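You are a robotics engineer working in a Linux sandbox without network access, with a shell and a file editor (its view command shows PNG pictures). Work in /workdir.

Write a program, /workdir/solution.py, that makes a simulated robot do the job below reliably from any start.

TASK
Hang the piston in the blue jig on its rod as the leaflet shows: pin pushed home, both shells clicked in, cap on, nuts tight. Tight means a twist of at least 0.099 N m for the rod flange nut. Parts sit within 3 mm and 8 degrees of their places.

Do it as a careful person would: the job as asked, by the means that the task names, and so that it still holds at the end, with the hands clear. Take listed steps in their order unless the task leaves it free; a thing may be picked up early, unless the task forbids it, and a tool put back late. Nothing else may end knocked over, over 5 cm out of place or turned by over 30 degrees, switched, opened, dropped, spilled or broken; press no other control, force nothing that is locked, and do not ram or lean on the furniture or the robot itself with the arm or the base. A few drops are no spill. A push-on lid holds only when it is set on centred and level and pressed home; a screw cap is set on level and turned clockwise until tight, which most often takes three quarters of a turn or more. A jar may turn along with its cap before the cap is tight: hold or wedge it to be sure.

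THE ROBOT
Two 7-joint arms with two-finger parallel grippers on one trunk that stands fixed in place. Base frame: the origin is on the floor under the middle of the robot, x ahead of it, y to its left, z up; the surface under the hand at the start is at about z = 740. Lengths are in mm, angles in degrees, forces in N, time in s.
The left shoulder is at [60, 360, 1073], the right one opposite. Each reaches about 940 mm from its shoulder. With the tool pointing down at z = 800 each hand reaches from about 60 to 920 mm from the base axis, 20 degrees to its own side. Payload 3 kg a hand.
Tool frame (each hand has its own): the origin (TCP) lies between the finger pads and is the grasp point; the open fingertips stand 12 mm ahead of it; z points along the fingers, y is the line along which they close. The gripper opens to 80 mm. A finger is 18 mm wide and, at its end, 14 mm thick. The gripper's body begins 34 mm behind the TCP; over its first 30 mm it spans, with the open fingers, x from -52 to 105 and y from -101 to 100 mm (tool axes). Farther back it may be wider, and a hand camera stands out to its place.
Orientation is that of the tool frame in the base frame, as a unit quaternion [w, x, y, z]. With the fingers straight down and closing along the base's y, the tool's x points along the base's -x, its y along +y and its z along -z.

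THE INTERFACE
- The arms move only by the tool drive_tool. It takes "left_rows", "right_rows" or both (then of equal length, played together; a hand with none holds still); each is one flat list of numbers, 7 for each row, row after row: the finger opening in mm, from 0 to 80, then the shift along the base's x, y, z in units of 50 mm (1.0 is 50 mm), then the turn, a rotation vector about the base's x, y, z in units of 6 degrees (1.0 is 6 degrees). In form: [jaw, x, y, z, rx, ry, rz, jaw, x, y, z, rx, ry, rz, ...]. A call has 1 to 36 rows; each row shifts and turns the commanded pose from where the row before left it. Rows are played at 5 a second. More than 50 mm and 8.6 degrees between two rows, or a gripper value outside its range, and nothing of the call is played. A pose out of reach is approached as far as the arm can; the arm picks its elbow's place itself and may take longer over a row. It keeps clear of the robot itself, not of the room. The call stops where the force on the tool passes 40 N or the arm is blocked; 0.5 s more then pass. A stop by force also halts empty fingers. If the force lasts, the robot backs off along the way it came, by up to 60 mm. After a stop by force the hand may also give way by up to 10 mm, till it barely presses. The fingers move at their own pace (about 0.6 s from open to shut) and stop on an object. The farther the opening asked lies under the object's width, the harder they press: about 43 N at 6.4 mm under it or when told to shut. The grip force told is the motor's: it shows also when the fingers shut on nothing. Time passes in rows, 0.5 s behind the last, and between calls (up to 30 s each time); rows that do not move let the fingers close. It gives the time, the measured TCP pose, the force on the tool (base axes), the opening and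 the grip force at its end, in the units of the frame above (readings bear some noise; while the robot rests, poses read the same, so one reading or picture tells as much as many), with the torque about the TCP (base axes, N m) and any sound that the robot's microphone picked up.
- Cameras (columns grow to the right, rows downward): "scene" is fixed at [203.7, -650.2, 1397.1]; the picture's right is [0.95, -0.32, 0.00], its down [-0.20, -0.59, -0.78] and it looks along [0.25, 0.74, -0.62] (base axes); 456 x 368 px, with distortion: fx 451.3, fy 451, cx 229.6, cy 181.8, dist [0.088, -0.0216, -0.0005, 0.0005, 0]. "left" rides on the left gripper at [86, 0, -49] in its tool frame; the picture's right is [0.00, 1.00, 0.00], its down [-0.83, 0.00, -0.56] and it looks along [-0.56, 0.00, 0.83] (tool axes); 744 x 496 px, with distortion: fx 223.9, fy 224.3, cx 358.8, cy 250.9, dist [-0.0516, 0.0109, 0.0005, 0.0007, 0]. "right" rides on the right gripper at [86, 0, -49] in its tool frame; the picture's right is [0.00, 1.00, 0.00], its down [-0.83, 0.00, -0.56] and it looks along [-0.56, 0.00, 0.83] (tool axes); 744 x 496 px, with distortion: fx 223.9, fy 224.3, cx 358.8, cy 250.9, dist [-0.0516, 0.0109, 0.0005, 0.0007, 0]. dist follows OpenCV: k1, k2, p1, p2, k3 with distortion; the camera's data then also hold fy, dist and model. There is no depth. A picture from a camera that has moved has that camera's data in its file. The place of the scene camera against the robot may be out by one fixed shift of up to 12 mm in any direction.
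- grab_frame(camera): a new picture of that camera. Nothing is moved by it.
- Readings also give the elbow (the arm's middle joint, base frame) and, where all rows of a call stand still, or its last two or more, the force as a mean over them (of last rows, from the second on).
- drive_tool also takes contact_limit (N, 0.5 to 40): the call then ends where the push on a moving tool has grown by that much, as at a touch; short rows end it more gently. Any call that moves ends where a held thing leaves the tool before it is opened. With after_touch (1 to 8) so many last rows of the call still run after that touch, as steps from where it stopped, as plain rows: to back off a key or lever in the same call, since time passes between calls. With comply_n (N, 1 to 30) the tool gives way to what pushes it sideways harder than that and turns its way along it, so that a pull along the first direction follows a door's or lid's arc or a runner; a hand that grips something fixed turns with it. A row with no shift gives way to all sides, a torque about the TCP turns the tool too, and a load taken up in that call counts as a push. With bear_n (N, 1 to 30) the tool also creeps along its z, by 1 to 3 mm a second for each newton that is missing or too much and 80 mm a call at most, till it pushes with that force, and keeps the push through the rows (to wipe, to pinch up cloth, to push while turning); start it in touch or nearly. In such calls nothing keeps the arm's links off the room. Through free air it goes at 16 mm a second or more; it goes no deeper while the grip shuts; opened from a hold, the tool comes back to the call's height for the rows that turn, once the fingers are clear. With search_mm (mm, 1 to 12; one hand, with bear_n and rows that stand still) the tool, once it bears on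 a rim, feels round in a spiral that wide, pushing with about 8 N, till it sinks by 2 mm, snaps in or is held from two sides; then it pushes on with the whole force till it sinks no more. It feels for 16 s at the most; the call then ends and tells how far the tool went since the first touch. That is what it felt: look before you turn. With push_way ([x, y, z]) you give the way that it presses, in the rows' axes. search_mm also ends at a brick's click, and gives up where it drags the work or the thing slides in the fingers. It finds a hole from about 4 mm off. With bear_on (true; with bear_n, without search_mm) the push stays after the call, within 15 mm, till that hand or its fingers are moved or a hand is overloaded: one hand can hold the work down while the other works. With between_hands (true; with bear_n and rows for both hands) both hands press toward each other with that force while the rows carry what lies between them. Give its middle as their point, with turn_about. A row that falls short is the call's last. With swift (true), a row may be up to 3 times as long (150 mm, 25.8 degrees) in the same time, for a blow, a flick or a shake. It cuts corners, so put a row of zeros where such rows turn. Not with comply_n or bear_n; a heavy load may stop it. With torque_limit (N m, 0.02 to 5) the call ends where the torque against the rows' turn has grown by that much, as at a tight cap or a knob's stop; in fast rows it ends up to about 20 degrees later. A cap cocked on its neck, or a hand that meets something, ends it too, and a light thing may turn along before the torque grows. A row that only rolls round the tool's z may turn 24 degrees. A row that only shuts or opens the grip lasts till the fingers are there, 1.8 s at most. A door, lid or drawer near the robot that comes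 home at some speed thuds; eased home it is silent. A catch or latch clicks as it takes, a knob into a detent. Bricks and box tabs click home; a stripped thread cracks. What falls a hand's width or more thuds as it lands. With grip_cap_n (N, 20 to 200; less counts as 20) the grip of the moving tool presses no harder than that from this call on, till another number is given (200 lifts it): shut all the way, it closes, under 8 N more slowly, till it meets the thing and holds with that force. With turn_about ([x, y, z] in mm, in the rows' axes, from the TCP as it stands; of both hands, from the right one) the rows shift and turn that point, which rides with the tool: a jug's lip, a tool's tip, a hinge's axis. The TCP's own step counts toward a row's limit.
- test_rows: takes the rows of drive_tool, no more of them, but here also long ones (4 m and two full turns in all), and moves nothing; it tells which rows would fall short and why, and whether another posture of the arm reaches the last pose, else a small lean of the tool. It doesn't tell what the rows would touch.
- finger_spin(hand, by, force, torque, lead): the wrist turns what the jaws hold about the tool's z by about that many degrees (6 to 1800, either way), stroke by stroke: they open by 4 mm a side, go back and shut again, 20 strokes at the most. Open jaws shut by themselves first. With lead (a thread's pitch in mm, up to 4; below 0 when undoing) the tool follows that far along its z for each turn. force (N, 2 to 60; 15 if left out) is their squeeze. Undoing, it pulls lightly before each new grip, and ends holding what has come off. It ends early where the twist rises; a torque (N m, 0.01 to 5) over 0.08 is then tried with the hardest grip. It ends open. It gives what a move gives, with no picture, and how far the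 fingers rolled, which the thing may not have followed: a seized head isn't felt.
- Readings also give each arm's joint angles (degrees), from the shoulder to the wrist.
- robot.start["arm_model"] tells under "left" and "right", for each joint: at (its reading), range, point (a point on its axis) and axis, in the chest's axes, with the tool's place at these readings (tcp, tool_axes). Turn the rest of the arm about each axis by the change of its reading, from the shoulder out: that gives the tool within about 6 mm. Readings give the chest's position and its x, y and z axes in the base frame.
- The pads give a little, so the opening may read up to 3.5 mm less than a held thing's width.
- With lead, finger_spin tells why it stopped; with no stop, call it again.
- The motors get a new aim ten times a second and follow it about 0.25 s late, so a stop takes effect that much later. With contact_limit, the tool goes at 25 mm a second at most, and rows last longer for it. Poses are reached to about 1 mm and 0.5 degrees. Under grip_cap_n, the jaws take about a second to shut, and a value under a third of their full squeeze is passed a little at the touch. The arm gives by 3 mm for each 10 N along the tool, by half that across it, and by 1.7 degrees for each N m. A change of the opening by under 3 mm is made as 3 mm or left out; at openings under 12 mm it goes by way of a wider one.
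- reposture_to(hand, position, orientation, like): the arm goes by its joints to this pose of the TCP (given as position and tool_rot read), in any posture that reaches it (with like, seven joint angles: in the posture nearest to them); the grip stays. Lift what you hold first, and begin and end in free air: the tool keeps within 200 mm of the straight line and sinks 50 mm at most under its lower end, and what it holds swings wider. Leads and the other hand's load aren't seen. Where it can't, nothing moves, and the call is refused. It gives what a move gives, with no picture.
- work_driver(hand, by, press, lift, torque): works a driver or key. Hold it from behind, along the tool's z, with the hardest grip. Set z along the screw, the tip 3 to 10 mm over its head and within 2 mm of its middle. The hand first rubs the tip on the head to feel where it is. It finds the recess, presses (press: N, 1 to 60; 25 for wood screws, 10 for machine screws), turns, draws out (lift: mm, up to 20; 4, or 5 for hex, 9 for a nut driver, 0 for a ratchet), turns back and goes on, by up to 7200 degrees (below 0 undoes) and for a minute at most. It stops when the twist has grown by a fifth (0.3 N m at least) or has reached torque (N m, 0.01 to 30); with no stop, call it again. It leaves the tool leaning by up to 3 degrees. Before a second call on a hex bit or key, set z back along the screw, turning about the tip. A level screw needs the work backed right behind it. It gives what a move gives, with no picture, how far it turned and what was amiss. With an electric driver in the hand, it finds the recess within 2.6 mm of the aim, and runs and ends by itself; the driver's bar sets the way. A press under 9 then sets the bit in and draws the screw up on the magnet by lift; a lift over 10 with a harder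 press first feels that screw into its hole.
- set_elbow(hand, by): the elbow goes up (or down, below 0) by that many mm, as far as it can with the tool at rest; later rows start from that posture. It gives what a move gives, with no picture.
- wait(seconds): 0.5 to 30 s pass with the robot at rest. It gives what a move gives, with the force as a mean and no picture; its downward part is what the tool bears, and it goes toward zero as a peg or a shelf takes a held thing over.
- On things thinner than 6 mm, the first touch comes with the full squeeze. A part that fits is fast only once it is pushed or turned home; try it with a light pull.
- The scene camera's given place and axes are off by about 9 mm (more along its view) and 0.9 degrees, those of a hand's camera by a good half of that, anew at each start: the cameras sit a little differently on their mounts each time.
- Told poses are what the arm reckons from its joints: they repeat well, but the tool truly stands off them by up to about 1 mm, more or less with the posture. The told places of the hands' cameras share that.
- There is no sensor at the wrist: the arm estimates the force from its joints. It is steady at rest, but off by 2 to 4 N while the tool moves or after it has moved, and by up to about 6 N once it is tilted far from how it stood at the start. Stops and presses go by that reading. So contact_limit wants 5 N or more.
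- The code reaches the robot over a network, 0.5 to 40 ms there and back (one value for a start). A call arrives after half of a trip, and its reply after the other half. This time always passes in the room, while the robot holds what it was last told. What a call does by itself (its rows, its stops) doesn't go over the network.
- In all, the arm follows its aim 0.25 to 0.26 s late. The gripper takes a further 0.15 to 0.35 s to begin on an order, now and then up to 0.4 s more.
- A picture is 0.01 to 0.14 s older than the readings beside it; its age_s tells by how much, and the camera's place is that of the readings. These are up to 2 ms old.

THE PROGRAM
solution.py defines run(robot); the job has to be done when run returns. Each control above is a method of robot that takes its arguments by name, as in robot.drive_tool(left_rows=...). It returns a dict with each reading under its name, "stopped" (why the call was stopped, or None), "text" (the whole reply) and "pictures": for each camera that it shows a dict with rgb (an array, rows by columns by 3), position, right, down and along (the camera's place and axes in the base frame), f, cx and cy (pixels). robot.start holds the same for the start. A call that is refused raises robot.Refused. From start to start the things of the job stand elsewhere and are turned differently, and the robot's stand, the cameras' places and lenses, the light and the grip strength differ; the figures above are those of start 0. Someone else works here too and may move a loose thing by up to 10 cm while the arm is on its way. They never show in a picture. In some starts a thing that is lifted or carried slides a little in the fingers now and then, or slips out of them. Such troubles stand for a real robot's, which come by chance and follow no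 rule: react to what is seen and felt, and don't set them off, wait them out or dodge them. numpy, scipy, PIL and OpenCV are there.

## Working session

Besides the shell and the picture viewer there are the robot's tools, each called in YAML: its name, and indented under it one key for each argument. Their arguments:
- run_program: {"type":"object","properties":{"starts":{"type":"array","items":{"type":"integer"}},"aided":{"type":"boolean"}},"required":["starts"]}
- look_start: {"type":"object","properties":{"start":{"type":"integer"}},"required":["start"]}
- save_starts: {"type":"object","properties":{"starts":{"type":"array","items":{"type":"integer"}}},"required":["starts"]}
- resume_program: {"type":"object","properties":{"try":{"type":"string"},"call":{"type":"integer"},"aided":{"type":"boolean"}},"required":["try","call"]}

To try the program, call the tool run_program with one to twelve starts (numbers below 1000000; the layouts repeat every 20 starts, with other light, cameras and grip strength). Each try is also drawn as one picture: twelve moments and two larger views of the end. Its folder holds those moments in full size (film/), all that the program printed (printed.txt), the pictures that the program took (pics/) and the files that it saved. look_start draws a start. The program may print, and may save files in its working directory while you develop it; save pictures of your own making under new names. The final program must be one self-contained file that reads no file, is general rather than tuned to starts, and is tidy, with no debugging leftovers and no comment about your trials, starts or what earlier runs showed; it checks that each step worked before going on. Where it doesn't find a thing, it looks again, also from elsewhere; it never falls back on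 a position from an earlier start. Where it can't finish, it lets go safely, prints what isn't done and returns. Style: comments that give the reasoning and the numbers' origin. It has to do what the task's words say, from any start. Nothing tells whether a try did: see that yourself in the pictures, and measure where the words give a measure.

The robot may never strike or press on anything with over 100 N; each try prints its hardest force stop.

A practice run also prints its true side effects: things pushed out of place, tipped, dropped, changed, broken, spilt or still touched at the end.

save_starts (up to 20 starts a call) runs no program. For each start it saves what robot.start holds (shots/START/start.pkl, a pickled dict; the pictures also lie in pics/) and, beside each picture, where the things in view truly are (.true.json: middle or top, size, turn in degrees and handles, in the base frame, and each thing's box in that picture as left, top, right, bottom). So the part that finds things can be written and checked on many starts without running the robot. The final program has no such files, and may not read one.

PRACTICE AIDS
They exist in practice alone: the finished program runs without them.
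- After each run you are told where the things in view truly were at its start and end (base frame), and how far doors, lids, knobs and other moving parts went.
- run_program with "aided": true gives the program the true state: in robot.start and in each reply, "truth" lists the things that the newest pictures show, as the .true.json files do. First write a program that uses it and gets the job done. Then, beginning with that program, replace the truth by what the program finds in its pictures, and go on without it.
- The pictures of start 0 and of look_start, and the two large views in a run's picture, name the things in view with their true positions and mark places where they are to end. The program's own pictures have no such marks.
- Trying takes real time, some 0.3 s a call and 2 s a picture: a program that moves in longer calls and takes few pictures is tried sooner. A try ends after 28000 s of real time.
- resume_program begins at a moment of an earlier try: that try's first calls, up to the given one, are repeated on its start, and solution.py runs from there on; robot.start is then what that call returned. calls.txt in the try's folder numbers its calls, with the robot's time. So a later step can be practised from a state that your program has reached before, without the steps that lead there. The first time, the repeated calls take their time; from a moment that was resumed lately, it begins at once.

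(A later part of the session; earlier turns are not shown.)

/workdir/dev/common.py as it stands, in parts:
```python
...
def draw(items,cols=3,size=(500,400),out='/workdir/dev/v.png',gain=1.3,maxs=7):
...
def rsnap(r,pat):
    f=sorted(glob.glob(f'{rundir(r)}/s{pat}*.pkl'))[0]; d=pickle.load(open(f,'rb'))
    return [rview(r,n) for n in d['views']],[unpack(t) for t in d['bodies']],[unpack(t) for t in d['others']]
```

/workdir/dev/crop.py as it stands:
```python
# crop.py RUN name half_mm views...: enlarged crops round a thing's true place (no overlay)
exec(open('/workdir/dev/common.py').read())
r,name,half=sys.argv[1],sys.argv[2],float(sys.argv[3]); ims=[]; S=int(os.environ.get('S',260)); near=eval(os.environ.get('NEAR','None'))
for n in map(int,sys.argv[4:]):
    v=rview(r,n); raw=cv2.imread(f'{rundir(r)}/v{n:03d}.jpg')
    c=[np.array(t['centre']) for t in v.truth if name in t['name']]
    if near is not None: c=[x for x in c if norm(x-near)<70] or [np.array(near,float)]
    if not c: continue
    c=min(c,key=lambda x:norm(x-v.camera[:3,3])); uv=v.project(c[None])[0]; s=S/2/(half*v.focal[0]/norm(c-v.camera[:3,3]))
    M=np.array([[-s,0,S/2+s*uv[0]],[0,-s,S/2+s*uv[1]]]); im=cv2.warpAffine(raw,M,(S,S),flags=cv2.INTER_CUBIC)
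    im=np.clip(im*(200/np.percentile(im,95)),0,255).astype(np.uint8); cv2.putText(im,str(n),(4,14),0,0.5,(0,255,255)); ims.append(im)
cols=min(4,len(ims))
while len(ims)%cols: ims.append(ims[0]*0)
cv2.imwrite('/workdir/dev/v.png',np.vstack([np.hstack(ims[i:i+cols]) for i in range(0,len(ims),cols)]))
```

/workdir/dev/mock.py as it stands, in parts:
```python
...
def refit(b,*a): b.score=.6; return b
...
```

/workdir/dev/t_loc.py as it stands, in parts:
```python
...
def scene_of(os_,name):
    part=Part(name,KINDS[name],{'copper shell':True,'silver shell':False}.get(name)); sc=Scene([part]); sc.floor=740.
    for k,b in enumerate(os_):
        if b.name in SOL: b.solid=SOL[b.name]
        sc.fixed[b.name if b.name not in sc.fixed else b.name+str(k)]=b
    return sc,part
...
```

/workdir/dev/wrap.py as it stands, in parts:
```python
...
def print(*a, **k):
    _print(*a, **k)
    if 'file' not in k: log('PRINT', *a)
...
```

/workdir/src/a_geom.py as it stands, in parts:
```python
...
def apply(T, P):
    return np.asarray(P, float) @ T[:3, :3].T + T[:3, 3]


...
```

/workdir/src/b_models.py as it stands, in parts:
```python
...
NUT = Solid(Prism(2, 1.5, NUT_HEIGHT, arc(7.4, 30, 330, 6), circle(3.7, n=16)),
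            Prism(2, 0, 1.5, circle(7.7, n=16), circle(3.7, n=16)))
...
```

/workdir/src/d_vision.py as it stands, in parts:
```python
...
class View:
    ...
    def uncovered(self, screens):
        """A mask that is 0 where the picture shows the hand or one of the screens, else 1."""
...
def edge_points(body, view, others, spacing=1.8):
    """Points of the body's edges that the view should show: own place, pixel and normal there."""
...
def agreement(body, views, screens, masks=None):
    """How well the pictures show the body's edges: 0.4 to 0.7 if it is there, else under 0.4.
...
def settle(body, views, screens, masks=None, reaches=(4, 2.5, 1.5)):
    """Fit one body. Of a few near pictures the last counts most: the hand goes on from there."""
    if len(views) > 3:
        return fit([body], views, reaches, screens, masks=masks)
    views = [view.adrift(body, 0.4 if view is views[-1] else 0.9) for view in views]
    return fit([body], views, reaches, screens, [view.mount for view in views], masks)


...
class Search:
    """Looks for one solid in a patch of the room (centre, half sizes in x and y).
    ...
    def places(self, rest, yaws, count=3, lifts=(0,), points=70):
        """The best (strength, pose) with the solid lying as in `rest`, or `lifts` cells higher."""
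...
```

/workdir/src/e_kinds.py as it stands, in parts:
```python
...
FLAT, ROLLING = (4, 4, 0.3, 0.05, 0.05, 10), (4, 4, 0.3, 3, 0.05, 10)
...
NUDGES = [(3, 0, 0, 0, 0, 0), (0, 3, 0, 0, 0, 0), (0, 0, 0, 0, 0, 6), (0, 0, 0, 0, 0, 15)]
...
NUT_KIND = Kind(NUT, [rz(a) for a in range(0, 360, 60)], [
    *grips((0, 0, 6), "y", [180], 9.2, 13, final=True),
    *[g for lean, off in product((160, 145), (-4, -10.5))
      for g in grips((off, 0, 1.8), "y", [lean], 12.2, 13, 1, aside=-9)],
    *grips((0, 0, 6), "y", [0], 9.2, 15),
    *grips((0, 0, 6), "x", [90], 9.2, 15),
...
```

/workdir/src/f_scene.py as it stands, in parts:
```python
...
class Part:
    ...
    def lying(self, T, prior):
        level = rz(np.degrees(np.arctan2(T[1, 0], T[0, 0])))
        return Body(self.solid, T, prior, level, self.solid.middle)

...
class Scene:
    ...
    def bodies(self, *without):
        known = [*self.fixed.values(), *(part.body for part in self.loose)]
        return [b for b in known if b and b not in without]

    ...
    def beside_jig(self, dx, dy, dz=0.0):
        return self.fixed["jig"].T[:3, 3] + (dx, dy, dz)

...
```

```bash
cd /workdir && A=1 W=170 python3 dev/l.py 033_start35 "PICK second nut" "PRINT Setback: the second nut was not" | grep -v "w 80.0$" | cut -c1-170; grep -n -A60 "second nut slipped" runs/033_start35/log.txt | grep " view" | head -14 | awk '{printf "%s ",$3}'; grep "fixtures" runs/033_start35/log.txt | head -2
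```

```text
 PICK second nut right grip 1 open 29 cost 11.6 [619.5,-250.8,755.2] tilt 0 yaw 88
  #529 r drive [619.9,-250.5,800.6] w 30.1
  #530 r drive<8> [619.2,-250.9,756.3] w 30.1
  #531 r drive [619.2,-250.9,756.4] w 12.5
  #532 r drive [619.4,-251,800.9] w 12.5
 CHOSE to fit the second nut: right #5 cost 3.1 [700.4,79.3,941.2] tilt 0 yaw 120
 #533 r repos [658,-105.8,800.5] w 12.5
 #534 r repos [647.8,-101.4,885.9] w 12.5
 #535 r repos [638.3,-97.7,971.5] w 12.5
 #536 r repos [665.7,-20.8,971.6] w 0.0 F [-0.4,0.8,1.4] stopped (right hand): the held thing left the tool; the commanded pose is now the measured one {'heard': 'thud'} 
PRINT Setback: the second nut slipped out of the fingers
=== fit_nut
 LOOK_AROUND
 locate second nut half (150,150): NONE err [34.5,39.7,-32.2] tilt 0 yaw 143.0
 SURVEY
  #549 l drive [300.1,659.7,989.9] w 79.7
  #554 l repos [388.2,520.5,978.6] w 79.7
  #555 l repos [476.6,380.3,967.1] w 79.7
  #556 l repos [564.4,240.1,955.8] w 79.7
  #557 l repos [652.7,100.1,944] w 79.7
  #559 l drive [654.1,248.8,944.4] w 79.7
  #561 l repos [722.2,205.3,944.2] w 79.7
  #563 l drive [670,66.1,949.6] w 79.7
  #565 l drive [670.1,66.5,974.2] w 79.7
  #566 l repos [754.2,117.7,974.3] w 79.7
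  #567 l drive [754.1,117.5,970.5] w 79.7
  #569 l repos [640.3,253.1,976.1] w 79.7
  #570 l repos [526.8,388.9,980.2] w 79.7
  #571 l repos [413.2,524.6,985.6] w 79.7
  #572 l repos [300.9,659.6,990] w 79.7
 fixtures [('leaflet','[904,-16.1,740]',0.59),('tray','[729,-378,740]',0.66),('board','[772.5,-128.6,740]',0.6)]
 locate second nut half (260,360): NONE err [20.4,18.9,189] tilt 0 yaw 143.0
PRINT Setback: the second nut was not found
82 83 84 85 86 87 88 89 90 91 92 93 94  fixtures [('leaflet', '[904.1, -16.3, 740.0]', 0.59), ('tray', '[729.2, -377.7, 740.0]', 0.66), ('board', '[772.6, -129.2, 740.0]', 0.6)] (cpu 18s)
 fixtures [('leaflet', '[904.0, -16.1, 740.0]', 0.59), ('tray', '[729.0, -378.0, 740.0]', 0.66), ('board', '[772.5, -128.6, 740.0]', 0.6)] (cpu 16s)
```

```bash
cd /workdir && cat src/d_vision.py
```

```text
# ---------------------------------------------------------------------------------------------
# Pictures, and fitting the solids' edges to them
# ---------------------------------------------------------------------------------------------


class Body:
    """A pose to be fitted, with the solid that shows it.

    The prior says how far it is expected from where it starts: three shifts and three turns in
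    the axes `frame`, about the point `pivot` of the solid. With no prior it stays as it is.
    A held body's pose is in the tool's frame.
    """

    def __init__(self, solid, T, prior=None, frame=np.eye(3), pivot=(0, 0, 0), held=False):
        self.solid, self.T, self.home, self.held = solid, T.copy(), T.copy(), held
        self.prior = None if prior is None else np.array(prior, float)
        self.frame, self.pivot = frame[:3, :3], np.array(pivot, float)
        self.score = 0.0

    def placed(self, view):
        return view.tool @ self.T if self.held else self.T

    def again(self, nudge=np.zeros(6)):
        """A copy to be fitted anew from where this one has got to, or from a step beside."""
        body = Body(self.solid, self.T, self.prior, self.frame, self.pivot, self.held)
        body.step(np.asarray(nudge, float))
        body.home = body.T
        return body

    def offset(self):
        moved = apply(self.T, self.pivot) - apply(self.home, self.pivot)
        return np.r_[moved @ self.frame, turn_of(self.T @ inv(self.home)) @ self.frame]

    def step(self, d):
        centre = apply(self.T, self.pivot)
        change = pose(centre + self.frame @ d[:3], turn(self.frame @ d[3:])) @ pose(-centre)
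        self.T = change @ self.T


def doubled(v):
    """Flat vectors at twice their angle, and with their length squared."""
    x, y = v[..., 0], v[..., 1]
    return np.stack([x * x - y * y, 2 * x * y], -1)


def told_camera(picture):
    axes = np.array([picture[k] for k in ("right", "down", "along")], float).T
    return pose(picture["position"], squared(axes))


class View:
    """One picture of a hand camera. The mount (a Body) holds that camera's error."""

    def __init__(self, picture, tool, opening, mount):
        self.told, self.tool, self.opening, self.mount = told_camera(picture), tool, opening, mount
        self.focal = np.array([picture["f"], picture.get("fy", picture["f"])])
        self.middle = np.array([picture["cx"], picture["cy"]])
        self.dist = np.array(picture.get("dist", np.zeros(5)), float)
        rgb = picture["rgb"].astype(np.float32)
        # A common brightness, so that one scale of edge strength serves every exposure.
        self.rgb = cv2.GaussianBlur(rgb * (125 / max(np.percentile(rgb, 75), 30)), (0, 0), 0.6)
        self.size = np.array(rgb.shape[1::-1])
        self.hand = Body(hand_solid(opening), np.eye(4), held=True)
        # Each pixel's edge as a vector at twice its angle: the two sides of a thin wall add up,
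        # and speckles cancel. Its length goes from 0 for grain (slope 1) to 1 (slope over 10).
        slopes = [cv2.Sobel(self.rgb, cv2.CV_32F, *d, scale=1 / 8) for d in ((1, 0), (0, 1))]
        edges = doubled(np.stack(slopes, -1)).sum(2)
        self.edges = edges / (norm(edges) + 25)[..., None]

    @property
    def camera(self):
        return self.told @ self.mount.T

    def adrift(self, body, spread):
        """This view with a mount of its own, which may shift by `spread` across the body's ray.

        Along the ray it may shift by 2% more: blur makes things look larger or smaller by that.
        """
        ray = apply(inv(self.told) @ body.placed(self), body.solid.middle)
        across = unit(np.cross((0, 1, 0), ray))
        view = copy(self)
        view.mount = Body(None, self.mount.T, (spread, spread, spread + 0.02 * norm(ray), *[0.01] * 3),
                          np.c_[across, np.cross(unit(ray), across), unit(ray)])
        return view

    def pixels(self, X):
        """Where points in the camera's frame appear."""
        z = np.maximum(X[..., 2], 1e-3)
        x, y = np.clip(X[..., 0] / z, -3, 3), np.clip(X[..., 1] / z, -3, 3)
        k1, k2, p1, p2, k3 = self.dist
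        r = x * x + y * y
        g = 1 + r * (k1 + r * (k2 + r * k3))
        bent = np.stack([x * g + 2 * p1 * x * y + p2 * (r + 2 * x * x),
                         y * g + p1 * (r + 2 * y * y) + 2 * p2 * x * y], -1)
        return bent * self.focal + self.middle

    def project(self, P):
        return self.pixels(apply(inv(self.camera), P))

    def inside(self, uv, margin=5):
        return ((uv > margin) & (uv < self.size - 1 - margin)).all(-1)

    def sample(self, uv, image=None):
        u, v = (np.atleast_2d(uv[..., k]).astype(np.float32) for k in (0, 1))
        return cv2.remap(self.rgb if image is None else image, u, v, cv2.INTER_LINEAR)

    def shows(self, P, screens):
        """Which of the points (base frame) are in the picture and behind none of the screens."""
        keep = self.inside(self.project(P))
        for screen in screens:
            i, back = np.flatnonzero(keep), inv(screen.placed(self))
            keep[i] = ~screen.solid.hides(apply(back, P[i]), apply(back, self.camera[:3, 3]))
        return keep

    def uncovered(self, screens):
        """A mask that is 0 where the picture shows the hand or one of the screens, else 1."""
        mask = np.ones(self.rgb.shape[:2], np.uint8)
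        share = np.arange(4)[:, None] / 4      # the lens bends long edges, so they are cut up
        for screen in (*screens, self.hand):
            to_camera = inv(self.camera) @ screen.placed(self)
            for faces in (f for p in screen.solid.prisms if not p.floor for f in p.faces()):
                X = apply(to_camera, faces)
                X = X[X[..., 2].min(1) > 5, :, None]
                for face in self.pixels(X + share * (np.roll(X, -1, 1) - X)):
                    cv2.fillPoly(mask, [face.reshape(-1, 2).round().astype(np.int32)], 0)
        return cv2.erode(mask, np.ones((5, 5), np.uint8), borderValue=0).astype(np.float32)

    def edge_near(self, uv, normal, reach):
        """Offset along the normal and strength of the likeliest edge within reach pixels."""
        at = np.arange(-reach - 1, reach + 1.01, 0.5)
        line = uv[:, None] + at[:, None] * normal[:, None]
        aside = (normal[:, ::-1] * (1, -1))[:, None]
        profile = sum(self.sample(line + k * aside) for k in (-1, 0, 1)) / 3
        slope = norm(profile[:, 2:] - profile[:, :-2])
        left, mid, right = slope[:, :-2], slope[:, 1:-1], slope[:, 2:]
        merit = ((mid > left) & (mid >= right)) * np.sqrt(mid) * np.exp(-(at[2:-2] / reach) ** 2)
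        best = np.arange(len(uv)), merit.argmax(1)
        a, b, c = left[best], mid[best], right[best]
        offset = at[2:-2][best[1]] + 0.25 * (a - c) / np.minimum(a - 2 * b + c, -1e-6)
        return np.clip(offset, -reach, reach), b * (merit[best] > 0)


def edge_points(body, view, others, spacing=1.8):
    """Points of the body's edges that the view should show: own place, pixel and normal there."""
    T, solid = body.placed(view), body.solid
    eye = apply(inv(T), view.camera[:3, 3])
    P, along = solid.outline(eye, spacing * norm(eye - solid.middle) / view.focal[0])
    screens = [b for b in others if b is not body] + [view.hand] * bool(solid.prisms)
    keep = view.shows(apply(T, P), screens)
    P, along = P[keep], along[keep]
    uv = view.project(apply(T, P))
    return P, uv, unit(view.project(apply(T, P + 0.1 * along)) - uv)[:, ::-1] * (1, -1)


def match_edges(body, view, others, reach):
    """Edge points of the body, the picture's edges nearest to them, normals and weights."""
    P, uv, normal = edge_points(body, view, others)
    if len(P) < 3:
        return None
    offset, strength = view.edge_near(uv, normal, reach)
    found = uv + normal * offset[:, None]
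    parallel = np.clip((unit(view.sample(found, view.edges)[0]) * doubled(normal)).sum(1), 0, 1)
    # Grain gives slopes of about 2 a pixel; from 14 on an edge counts in full.
    return P, found, normal, np.clip((strength - 2.5) / 11.5, 0, 1) * np.sqrt(parallel)


def agreement(body, views, screens, masks=None):
    """How well the pictures show the body's edges: 0.4 to 0.7 if it is there, else under 0.4.

    Edges that cross the body's own count against it. Where a mask is 0 nothing counts for it.
    """
    total, count = 0.0, 20      # a handful of points may lie on edges by chance
    for k, view in enumerate(views):
        _, uv, normal = edge_points(body, view, screens)
        if len(uv):
            along = (view.sample(uv, view.edges)[0] * doubled(normal)).sum(1)
            total += along @ view.sample(uv, masks[k])[0] if masks else along.sum()
            count += len(uv)
    return float(total / count)


def fit(bodies, views, reaches=(5, 3, 2, 1.5), screens=(), mounts=(), masks=None):
    """Move the bodies (and camera mounts) till their edges lie on the pictures' edges.

    Leaves each body's agreement with the pictures in its score. Returns the first body.
    """
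    free = [b for b in (*bodies, *mounts) if b.prior is not None]
    slot = {id(b): slice(6 * k, 6 * k + 6) for k, b in enumerate(free)}
    for reach in reaches:
        matches = [(b, v, m) for b in bodies for v in views
                   for m in [match_edges(b, v, (*bodies, *screens), reach)] if m]
        for _ in range(3):
            H, g = np.zeros((6 * len(free),) * 2), np.zeros(6 * len(free))
            for b, v, (P, uv, normal, weight) in matches:
                T, camera = b.placed(v), v.camera
                W = apply(T, P)
                X = apply(inv(camera), W)
                now = v.pixels(X)
                miss = ((now - uv) * normal).sum(1)
                slope = np.stack([((v.pixels(X + d) - now) * normal).sum(1)
                                  for d in np.eye(3) * 0.05], 1) / 0.05
                J = np.zeros((len(P), len(g)))
                if id(b) in slot:
                    world = slope @ camera[:3, :3].T
                    axes = v.tool[:3, :3] @ b.frame if b.held else b.frame
                    lever = np.radians(np.cross(W - apply(T, b.pivot), world))
                    J[:, slot[id(b)]] = np.c_[world @ axes, lever @ axes]
                if id(v.mount) in slot:
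                    axes = v.mount.T[:3, :3].T @ v.mount.frame
                    lever = np.radians(np.cross(X, slope))
                    J[:, slot[id(v.mount)]] = -np.c_[slope @ axes, lever @ axes]
                # Neighbouring points err together, so each counts as if good to 3 pixels only.
                w = weight / 9 / (1 + (miss / (0.3 * reach)) ** 2)
                H += (J.T * w) @ J
                g += J.T @ (w * miss)
            for b in free:
                s = slot[id(b)]
                H[s, s] += np.diag(b.prior ** -2)
                g[s] += b.offset() / b.prior ** 2
            change = np.linalg.solve(H, -g)
            for b in free:
                b.step(change[slot[id(b)]])
    for b in bodies:
        b.score = agreement(b, views, (*bodies, *screens), masks)
    return bodies[0]


def settle(body, views, screens, masks=None, reaches=(4, 2.5, 1.5)):
    """Fit one body. Of a few near pictures the last counts most: the hand goes on from there."""
    if len(views) > 3:
        return fit([body], views, reaches, screens, masks=masks)
    views = [view.adrift(body, 0.4 if view is views[-1] else 0.9) for view in views]
    return fit([body], views, reaches, screens, [view.mount for view in views], masks)


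def refit(body, views, screens, nudges=(), masks=None):
    """Fit the body anew. Starts that are nudged off it, either way, win only if clearly better."""
    same = settle(body.again(), views, screens, masks)
    others = [settle(body.again(sign * np.array(nudge)), views, screens, masks, (6, 4, 2.5, 1.5))
              for nudge in nudges for sign in (1, -1)]
    return max([same, *others], key=lambda b: b.score + 0.03 * (b is same))


def hemisphere(count):
    """Evenly spread directions with z >= 0 (a golden spiral)."""
    z, a = (np.arange(count) + 0.5) / count, np.arange(count) * 2.39996
    return np.c_[np.sqrt(1 - z * z) * np.cos(a), np.sqrt(1 - z * z) * np.sin(a), z]


class Search:
    """Looks for one solid in a patch of the room (centre, half sizes in x and y).

    The pictures' edges are carried into grids at several heights over the bench, or over the
    floors that lie on it. An edge that truly lies at a grid's height falls on the same cells
    from all sides, so the solid is found by sliding its edge points over these grids.
    """

    # Edge directions are rounded to these: level ones every 15 degrees, and sloping ones.
    DIRECTIONS = np.vstack([np.c_[arc(1, 0, 165, 12), np.zeros(12)], hemisphere(36)[8:]])

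    def __init__(self, solid, views, masks, centre, half, cell, floors=()):
        self.solid, self.views, self.cell, self.layers, self.tensors = solid, views, cell, {}, {}
        self.shape = (2 * np.array(half) / cell).astype(int) + 1
        # The solid's middle lies in the patch; its edges may stand out of it by this many cells.
        self.margin = int(norm(solid.a - solid.middle).max() / cell) + 2
        size = self.shape + 2 * self.margin
        self.grid = np.stack([*(np.indices(size) - self.margin) * cell, np.zeros(size)], -1)
        self.grid += np.asarray(centre, float) - (*half, 0)
        cells = self.grid.reshape(-1, 3)
        for body, prism in ((b, p) for b in floors for p in b.solid.prisms if p.floor):
            cells[prism.contains(apply(inv(body.T), cells)[:, :2]), 2] = centre[2] + prism.hi
        self.images = []
        for view, clear in zip(views, masks):
            # Edges are widened to half a cell, or they would fall between the cells.
            blur = 0.45 * cell * view.focal[0] / norm(view.camera[:3, 3] - centre)
            edges = cv2.GaussianBlur(view.edges * clear[..., None], (0, 0), blur)
            self.images.append(np.dstack([edges, clear]))

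    def tensor(self, level):
        """Q for each cell, such that d Q d says how well an edge along d is seen there."""
        if level not in self.tensors:
            total, count = 0, 0
            for view, image in zip(self.views, self.images):
                X = apply(inv(view.camera) @ shift(0, 0, level * self.cell), self.grid)
                X = X.astype(np.float32)
                c, s, clear = np.moveaxis(view.sample(view.pixels(X), image), -1, 0)
                x, y = (X[..., k] / np.maximum(X[..., 2], 1) for k in (0, 1))
                # Near pictures count more: they show finer detail.
                weight = (X[..., 2] > 20) / (1 + (X * X).sum(-1) / 350 ** 2)
                c, s = (k * weight / np.sqrt(1 + x * x + y * y) for k in (c, s))
                xz, yz, zz = c * x + s * y, s * x - c * y, c * (y * y - x * x) - 2 * s * x * y
                R = view.camera[:3, :3].astype(np.float32)
                total += np.stack([-c, -s, xz, -s, c, yz, xz, yz, zz], -1) @ np.kron(R, R).T
                count += weight * clear
            # A place that hardly any picture shows gets little evidence.
            self.tensors[level] = total / (count + 0.1 * len(self.views))[..., None]
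        return self.tensors[level]

    def layer(self, level, k):
        if (level, k) not in self.layers:
            d = self.DIRECTIONS[k]
            self.layers[level, k] = self.tensor(level) @ np.outer(d, d).ravel().astype(np.float32)
        return self.layers[level, k]

    def places(self, rest, yaws, count=3, lifts=(0,), points=70):
        """The best (strength, pose) with the solid lying as in `rest`, or `lifts` cells higher."""
        rest = shift(*-apply(rest, self.solid.middle)[:2], 0) @ rest
        # The template holds what is seen from above and from four sides, 30 degrees off.
        eyes = apply(inv(rest), np.vstack([[0, 0, 400], np.c_[circle(200, n=4), [350] * 4]]))
        step = 10 * len(self.solid.outline(eyes[1], 2.0)[0]) / points
        P, along = map(np.vstack, zip(*[self.solid.outline(eye, step, (k + 0.5) / 5)
                                        for k, eye in enumerate(eyes)]))
        best, which = np.full(self.shape, -99, np.float32), np.zeros(self.shape, int)
        poses, (w, h) = [], self.shape
        for yaw in yaws:
            T = rz(yaw) @ rest
            cells = np.round(apply(T, P) / self.cell).astype(int) + (self.margin, self.margin, 0)
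            kinds = np.abs(along @ T[:3, :3].T @ self.DIRECTIONS.T).argmax(1)
            for lift in lifts:
                score = np.zeros(self.shape, np.float32)
                for (i, j, level), k in zip(cells.tolist(), kinds.tolist()):
                    score += self.layer(level + lift, k)[i:i + w, j:j + h]
                np.putmask(which, score > best, len(poses))
                np.maximum(best, score, out=best)
                poses.append(shift(0, 0, lift * self.cell) @ T)
        peaks = np.argwhere(best == ndimage.maximum_filter(best, 7))
        peaks = peaks[np.argsort(-best[tuple(peaks.T)])[:count]]
        patch = self.grid[self.margin:, self.margin:]
        return [(float(best[i, j]) / len(P), pose(patch[i, j]) @ poses[which[i, j]])
                for i, j in peaks]


def mount_from_pads(view):
    """The camera's shift on its mount (up to 20 mm) under which the finger pads lie on edges."""
    to_camera = inv(view.told) @ view.tool
    P, along = pad_solid(view.opening).outline(inv(to_camera)[:3, 3], 2.0)
    X = apply(to_camera, P)
    wanted = -doubled(unit(view.pixels(apply(to_camera, P + 0.1 * along)) - view.pixels(X)))
    edges = cv2.GaussianBlur(view.edges, (0, 0), 0.8)
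    across = np.arange(-16, 17)
    shifts = np.stack(np.meshgrid(across, across, np.arange(-20, 21, 1.5)), -1).reshape(-1, 3)
    merit = (view.sample(view.pixels(X - shifts[:, None]), edges) * wanted).sum((1, 2))
    return pose(shifts[merit.argmax()])


def warmth(shell, views, screens):
    """How much redder than blue a shell's faces look: copper 0.25 to 0.4, silver under 0.1."""
    wall = np.vstack([arc(r, -160, -20, 9) for r in (SADDLE, LINING)])
    P = apply(shell.T, np.c_[np.zeros(len(wall)), wall])
    seen = [v.sample(v.project(P))[0][v.shows(P, [shell, v.hand, *screens])] for v in views]
    rgb = np.vstack(seen)
    return float(np.median((rgb[:, 0] - rgb[:, 2]) / (rgb.sum(1) + 20))) if len(rgb) else 0.0


def six_sidedness(nut, view, screens):
    """How far the edges round a standing nut's top keep to six directions.

    Seen from above, its hexagon gives 0.35 to 0.75 and its round flange under 0.1.
    """
    flat = np.moveaxis(np.mgrid[-9:9.1:0.25, -9:9.1:0.25], 0, -1)
    P = np.dstack([flat, np.full(flat.shape[:2], NUT_HEIGHT / 2)]) + apply(nut.T, NUT.middle)
    dx, dy = np.gradient(view.sample(view.project(P)).sum(-1))
    ring = (norm(flat) > 5.8) & (norm(flat) < 7.7)
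    slopes = (dx + 1j * dy)[ring][view.shows(P[ring], [view.hand, *screens])]
    weight = np.abs(slopes) ** 2
    return np.abs(weight @ np.exp(6j * np.angle(slopes))) / weight.sum() if weight.any() else None
```

```bash
cd /workdir && NEAR="(868,-72,747)" S=230 python3 dev/crop.py 033_start35 "flange nut" 60 82 84 85 87 90 92 93 94; sed -n 13,40p dev/common.py
```

```text
    T={}
    for c in ['scene','right','left']:
        for t in json.load(open(f'/workdir/shots/{s%20}/pics/000_{c}.true.json'))['things']: T.setdefault((t['name'],tuple(t['centre'])),t)
    return list(T.values())
def draw(items,cols=3,size=(500,400),out='/workdir/dev/v.png',gain=1.3,maxs=7):
    # items: (view, bodies[, title])
    ims=[]
    for it in items:
        v,bs=it[:2]
        uvs=[edge_points(b,v,list(bs)+list(it[3] if len(it)>3 else []),2.0)[1] for b in bs]
        uv=np.vstack([u for u in uvs]+[np.zeros((0,2))])
        if len(uv)==0: uv=np.array([[0,0],v.size])
        c=(uv.max(0)+uv.min(0))/2; s=min(maxs,(np.array(size)/((uv.max(0)-uv.min(0))*1.15+10)).min())
        M=np.array([[-s,0,size[0]/2+s*c[0]],[0,-s,size[1]/2+s*c[1]]])
        im=cv2.warpAffine(np.clip(v.rgb[:,:,::-1]*gain,0,255).astype(np.uint8),M,size,flags=cv2.INTER_CUBIC)
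        for u,col in zip(uvs,[(0,255,0),(0,0,255),(255,255,0),(255,0,255),(0,255,255)]*5):
            for q in u@M[:,:2].T+M[:,2]: cv2.rectangle(im,(int(round(q[0])),int(round(q[1]))),(int(round(q[0]))+(s>3),int(round(q[1]))+(s>3)),col,-1)
        cv2.putText(im,str(it[2]) if len(it)>2 else str(getattr(v,'n','')),(4,14),0,0.5,(0,255,255)); ims.append(im)
    while len(ims)%cols: ims.append(ims[0]*0)
    cv2.imwrite(out,np.vstack([np.hstack(ims[i:i+cols]) for i in range(0,len(ims),cols)]))
def rundir(r): return sorted(glob.glob(f'/workdir/runs/{r}*'))[0]
_M={}
def rview(r,n,mounts=None):
    d=rundir(r); p=pickle.load(open(f'{d}/v{n:03d}.pkl','rb'))
    pic=dict(p['pic']); pic['rgb']=cv2.imread(f'{d}/v{n:03d}.jpg')[:,:,::-1]
    if mounts is None: m=newmount(); m.T=p['mount'].copy()
    else: m=mounts[p['side']]
    v=View(pic,p['tool'],p['opening'],m); v.n=n; v.side=p['side']; v.truth=p['truth']; v.logged=p['mount']; return v
```

View /workdir/dev/v.png

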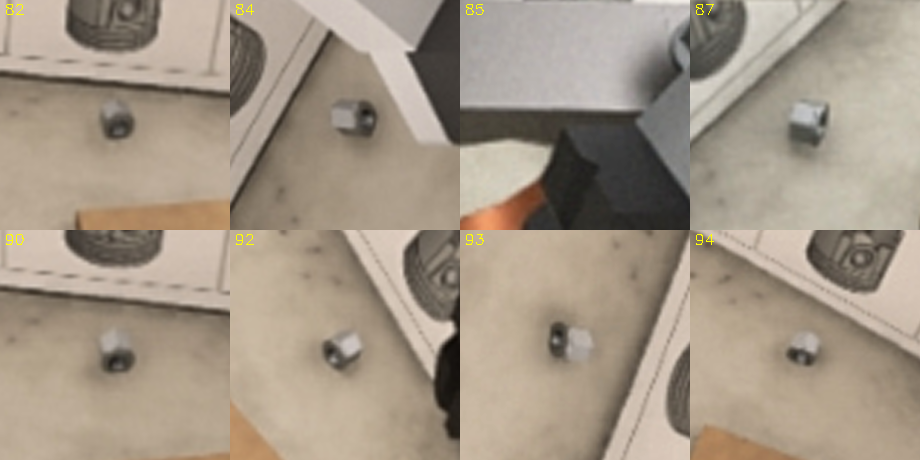

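```bash
cd /workdir && cat dev/t_loc.py | head -50; grep -n -A75 "second nut slipped" runs/033_start35/log.txt | grep -e " view" -e SURVEY -e locate | awk '{printf "%s %s | ",$2,$3}' | cut -c1-400
```

```text
# t_loc.py RUNGLOB [name pattern] : re-run locate on the near snapshots
exec(open('/workdir/dev/common.py').read())
import re
NAMES = {'rod': 'connecting rod', 'cap': 'rod cap', 'pin': 'wrist pin', 'copper shell': 'copper bearing shell', 'silver shell': 'silver bearing shell', 'first nut': 'nut', 'second nut': 'nut'}
KINDS={'rod':ROD_KIND,'cap':CAP_KIND,'pin':PIN_KIND,'copper shell':SHELL_KIND,'silver shell':SHELL_KIND,'first nut':NUT_KIND,'second nut':NUT_KIND}
SOL={'jig':JIG,'piston':PISTON,'board':BOARD,'tray':TRAY,'leaflet':LEAFLET,'neighbour':NEIGHBOUR}
if os.environ.get('X'): exec(os.environ['X'])
def scene_of(os_,name):
    part=Part(name,KINDS[name],{'copper shell':True,'silver shell':False}.get(name)); sc=Scene([part]); sc.floor=740.
    for k,b in enumerate(os_):
        if b.name in SOL: b.solid=SOL[b.name]
        sc.fixed[b.name if b.name not in sc.fixed else b.name+str(k)]=b
    return sc,part
if __name__=='__main__':
  items=[]
  for f in sorted(glob.glob(f'/workdir/runs/{sys.argv[1]}/s*_loc_*.pkl')):
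    if len(sys.argv)>2 and not re.search(sys.argv[2],f): continue
    d=pickle.load(open(f,'rb'))
    if len(d['views'])>3: continue
    r=f.split('/')[-2]; tag=f.split('/')[-1][1:-4]; name=tag[8:].replace('_',' ')
    vs,bs,os_=rsnap(r,tag); sc,part=scene_of(os_,name)
    tr=[t for t in vs[-1].truth if t['name'].endswith(NAMES[name])]
    if not tr: continue
    ref=apply(bs[0].T,part.solid.middle) if bs else vs[-1].tool[:3,3]
    t=min(tr,key=lambda t:norm(np.array(t['centre'])-ref)); c=np.array(t['centre']); t0=time.time()
    ok=sc.locate(part,vs,c+(3,-3,0),(25,25)); mid=(part.solid.skin.min(0)+part.solid.skin.max(0))/2
    old='%s %s'%((c-apply(bs[0].T,mid)).round(1),bs[0].T[2,:3].round(2)) if bs else ''
    print(r,tag,'tilt',t['tilt'],'|',('err %s up %s sc %.2f %s'%((c-apply(part.body.T,mid)).round(1),part.body.T[2,:3].round(2),part.body.score,'LEAN'*bool(part.body.prior[2]==5))) if ok else 'NONE','| old',old,'%.0fs'%(time.time()-t0),flush=True)
    if ok: items.append((vs[-1],[part.body],r[:3]+tag,os_))
  if items: draw(items[:12],cols=min(4,len(items)),size=(400,340))
view 82 | view 83 | view 84 | locate second | SURVEY  | view 85 | view 86 | view 87 | view 88 | view 89 | view 90 | view 91 | view 92 | view 93 | view 94 | locate second | view 95 | view 96 | view 97 | locate second | SURVEY  | 
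```

```bash
cd /workdir && ls runs/033_start35/s*second* | tail -12 | tr '\n' ' '; sed -n 41,60p dev/common.py; cat > dev/t_nut.py <<'E'
__name__='x'; exec(open('/workdir/dev/t_loc.py').read())
r,tag=sys.argv[1:3]; c=np.array(eval(sys.argv[3]),float)
vs,bs,os_=rsnap(r,tag); sc,part=scene_of(os_,'second nut'); print(len(vs),list(sc.fixed))
screens=sc.bodies(); masks=[v.uncovered(screens) for v in vs]
for half,cen in (((25,25),c),((260,360),sc.beside_jig(-20,-50))):
  g=Search(NUT,vs,masks,np.r_[cen[:2],740],half,1.5,sc.fixed.values())
  for k,rest in enumerate(NUT_KIND.rests):
    for way in (0,180):
        out=[]
        for s,T in g.places(rest.T,np.arange(0,180,17)+way,3):
            b=settle(part.lying(T,FLAT),vs,screens,masks); out.append('%.2f %s sc%.2f'%(s,apply(T,NUT.middle)[:2].round(),b.score))
        print(half,k,way,out)
E
T=$(ls runs/033_start35/s*loc_second* | sed -n 3p | xargs basename | sed 's/^s//; s/.pkl//'); echo $T; python3 dev/t_nut.py 033_start35 $T "(868,-72,747)"
```

```text
runs/033_start35/s013_loc_second_nut.pkl runs/033_start35/s081_loc_second_nut.pkl runs/033_start35/s084_loc_second_nut.pkl runs/033_start35/s094_loc_second_nut.pkl runs/033_start35/s097_loc_second_nut.pkl runs/033_start35/s107_loc_second_nut.pkl runs/033_start35/s110_loc_second_nut.pkl runs/033_start35/s120_loc_second_nut.pkl runs/033_start35/s123_loc_second_nut.pkl runs/033_start35/s133_loc_second_nut.pkl runs/033_start35/s136_loc_second_nut.pkl runs/033_start35/s146_loc_second_nut.pkl def unpack(t):
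    name,T,held,prisms,lines,prior,frame,pivot=t
    b=Body(Solid(*[Prism(a,lo,hi,*loops,drawn=dr,floor=fl) for a,lo,hi,loops,dr,fl in prisms],lines=lines),T,prior,frame,pivot,held); b.name=name; return b
def rsnap(r,pat):
    f=sorted(glob.glob(f'{rundir(r)}/s{pat}*.pkl'))[0]; d=pickle.load(open(f,'rb'))
    return [rview(r,n) for n in d['views']],[unpack(t) for t in d['bodies']],[unpack(t) for t in d['others']]
084_loc_second_nut
3 ['jig', 'piston', 'leaflet', 'neighbour', 'tray', 'board', 'rod']
(25, 25) 0 0 ['0.17 [866. -70.] sc0.31', '0.11 [855. -73.] sc0.10', '0.05 [879. -67.] sc0.01']
(25, 25) 0 180 ['0.17 [866. -72.] sc0.37', '0.06 [879. -70.] sc0.04', '0.04 [867. -49.] sc0.03']
(25, 25) 1 0 ['0.25 [864. -72.] sc0.34', '0.10 [874. -67.] sc0.10', '0.09 [861. -55.] sc0.10']
(25, 25) 1 180 ['0.20 [866. -72.] sc0.34', '0.20 [854. -73.] sc0.25', '0.08 [852. -92.] sc0.06']
(25, 25) 2 0 ['0.21 [854. -73.] sc0.21', '0.15 [867. -70.] sc0.19', '0.04 [860. -94.] sc0.03']
(25, 25) 2 180 ['0.19 [854. -73.] sc0.19', '0.16 [866. -70.] sc0.20', '0.04 [850. -94.] sc0.03']
(260, 360) 0 0 ['0.16 [865. -70.] sc0.31', '0.15 [543. 188.] sc0.17', '0.15 [651.  -7.] sc0.16']
(260, 360) 0 180 ['0.18 [651.  -9.] sc0.15', '0.16 [865. -70.] sc0.31', '0.15 [754. 360.] sc0.13']
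(260, 360) 1 0 ['0.25 [865. -72.] sc0.34', '0.20 [651.  -6.] sc0.29', '0.19 [ 744. -198.] sc0.12']
(260, 360) 1 180 ['0.19 [853. -73.] sc0.25', '0.18 [865. -72.] sc0.34', '0.18 [652.  -9.] sc0.28']
(260, 360) 2 0 ['0.20 [855. -73.] sc0.23', '0.16 [651.  -7.] sc0.13', '0.16 [547. 179.] sc0.16']
(260, 360) 2 180 ['0.19 [855. -73.] sc0.24', '0.16 [651.  -9.] sc0.15', '0.14 [547. 177.] sc0.14']
```

```bash
cd /workdir && python3 dev/t_nut.py 033_start35 094_loc "(868,-72,747)"; cat >> dev/t_nut.py <<'E'
b=settle(part.lying(g.places(NUT_KIND.rests[1].T,np.arange(0,180,17),1)[0][1],FLAT),vs,screens,masks)
b=refit(b,vs,screens,NUDGES+[(0,0,0,0,0,180)],masks); print(b.score,b.T)
draw([(v,[b],'%d %.2f'%(v.n,agreement(b,[v],screens)*(1+20/max(1,len(edge_points(b,v,screens)[1]))))) for v in vs if len(edge_points(b,v,screens)[1])][:8],cols=4,size=(260,260),maxs=10)
E
python3 dev/t_nut.py 033_start35 094_loc "(868,-72,747)" | tail -4; sed -n 92,114p src/b_models.py
```

```text
10 ['jig', 'piston', 'leaflet', 'neighbour', 'tray', 'board', 'rod']
(25, 25) 0 0 ['0.15 [864. -68.] sc0.31', '0.05 [876. -72.] sc0.02', '0.05 [854. -78.] sc-0.03']
(25, 25) 0 180 ['0.14 [866. -68.] sc0.28', '0.05 [876. -72.] sc0.05', '0.04 [855. -84.] sc0.00']
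(25, 25) 1 0 ['0.21 [866. -72.] sc0.35', '0.09 [855. -72.] sc0.05', '0.07 [876. -70.] sc0.10']
(25, 25) 1 180 ['0.17 [867. -72.] sc0.31', '0.13 [855. -72.] sc0.14', '0.06 [861. -55.] sc0.11']
(25, 25) 2 0 ['0.14 [866. -70.] sc0.18', '0.09 [856. -72.] sc0.09', '0.06 [860. -60.] sc0.06']
(25, 25) 2 180 ['0.15 [867. -70.] sc0.18', '0.08 [856. -72.] sc0.09', '0.06 [858. -56.] sc0.09']
(260, 360) 0 0 ['0.14 [865. -69.] sc0.31', '0.14 [544. 188.] sc0.16', '0.14 [601. 168.] sc0.16']
(260, 360) 0 180 ['0.15 [544. 186.] sc0.21', '0.14 [516. 339.] sc0.11', '0.14 [865. -69.] sc0.29']
(260, 360) 1 0 ['0.21 [865. -72.] sc0.34', '0.15 [ 735. -118.] sc0.22', '0.15 [ 742. -178.] sc0.21']
(260, 360) 1 180 ['0.17 [867. -72.] sc0.31', '0.14 [747.  89.] sc0.17', '0.14 [747.  75.] sc0.17']
(260, 360) 2 0 ['0.14 [867. -73.] sc0.18', '0.10 [651. -13.] sc0.07', '0.10 [727. -66.] sc0.09']
(260, 360) 2 180 ['0.14 [867. -70.] sc0.18', '0.10 [745. -13.] sc0.03', '0.10 [651. -13.] sc0.06']
0.3389301182765634 [[ -0.22  -0.     0.98 859.32]
 [  0.98  -0.     0.22 -73.17]
 [ -0.     1.     0.   746.32]
 [  0.     0.     0.     1.  ]]
                  Prism(2, 0, 140, rect(-100, 200, -700, -530), drawn=False), grain=30)
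PIN = Solid(Prism(0, -27.7, 27.7, circle(8.9), circle(5.3)), grain=7)
# A nut's origin is in the middle of its flange's face. Along y it measures 13 mm between the
# jaws and when it lies on its side, though that is where its hexagon shows two corners.
NUT = Solid(Prism(2, 1.5, NUT_HEIGHT, arc(7.4, 30, 330, 6), circle(3.7, n=16)),
            Prism(2, 0, 1.5, circle(7.7, n=16), circle(3.7, n=16)))
NUT.skin = Prism(2, 0, NUT_HEIGHT, circle(7.4, n=6)).skin(6)


def hand_solid(opening):
    """The fingers and the front of the gripper in the tool frame, as things that hide others."""
    finger = np.array([[-0.5, 10], [14.5, 10], [15, -7], [26.5, -22], [26.5, -34], [8.5, -34],
                       [8.5, -20], [14, -19], [7, -7], [-0.5, -7]]) + (opening / 2, 0)
    return Solid(*[Prism(0, -9.5, 9.5, finger * (s, 1), drawn=False) for s in (-1, 1)],
                 Prism(2, -60, -33, rect(-25, 25, -104, 104), drawn=False))


def pad_solid(opening):
    """The sharp borders of the dark finger pads, in the tool frame."""
    far, toe = (-8.45, 7.9, -5.8), (7.5, 9.45, 10.15)
    lines = np.array([(far, (8.45, 8.05, -5.6)), (far, (-8.45, 0.5, -5.8)),
                      (toe, (8.45, 9.15, -5.6)), (toe, (7.5, 0.5, 10.15))]) + (0, opening / 2, 0)
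    return Solid(lines=np.vstack([lines, lines * (1, -1, 1)]))
```

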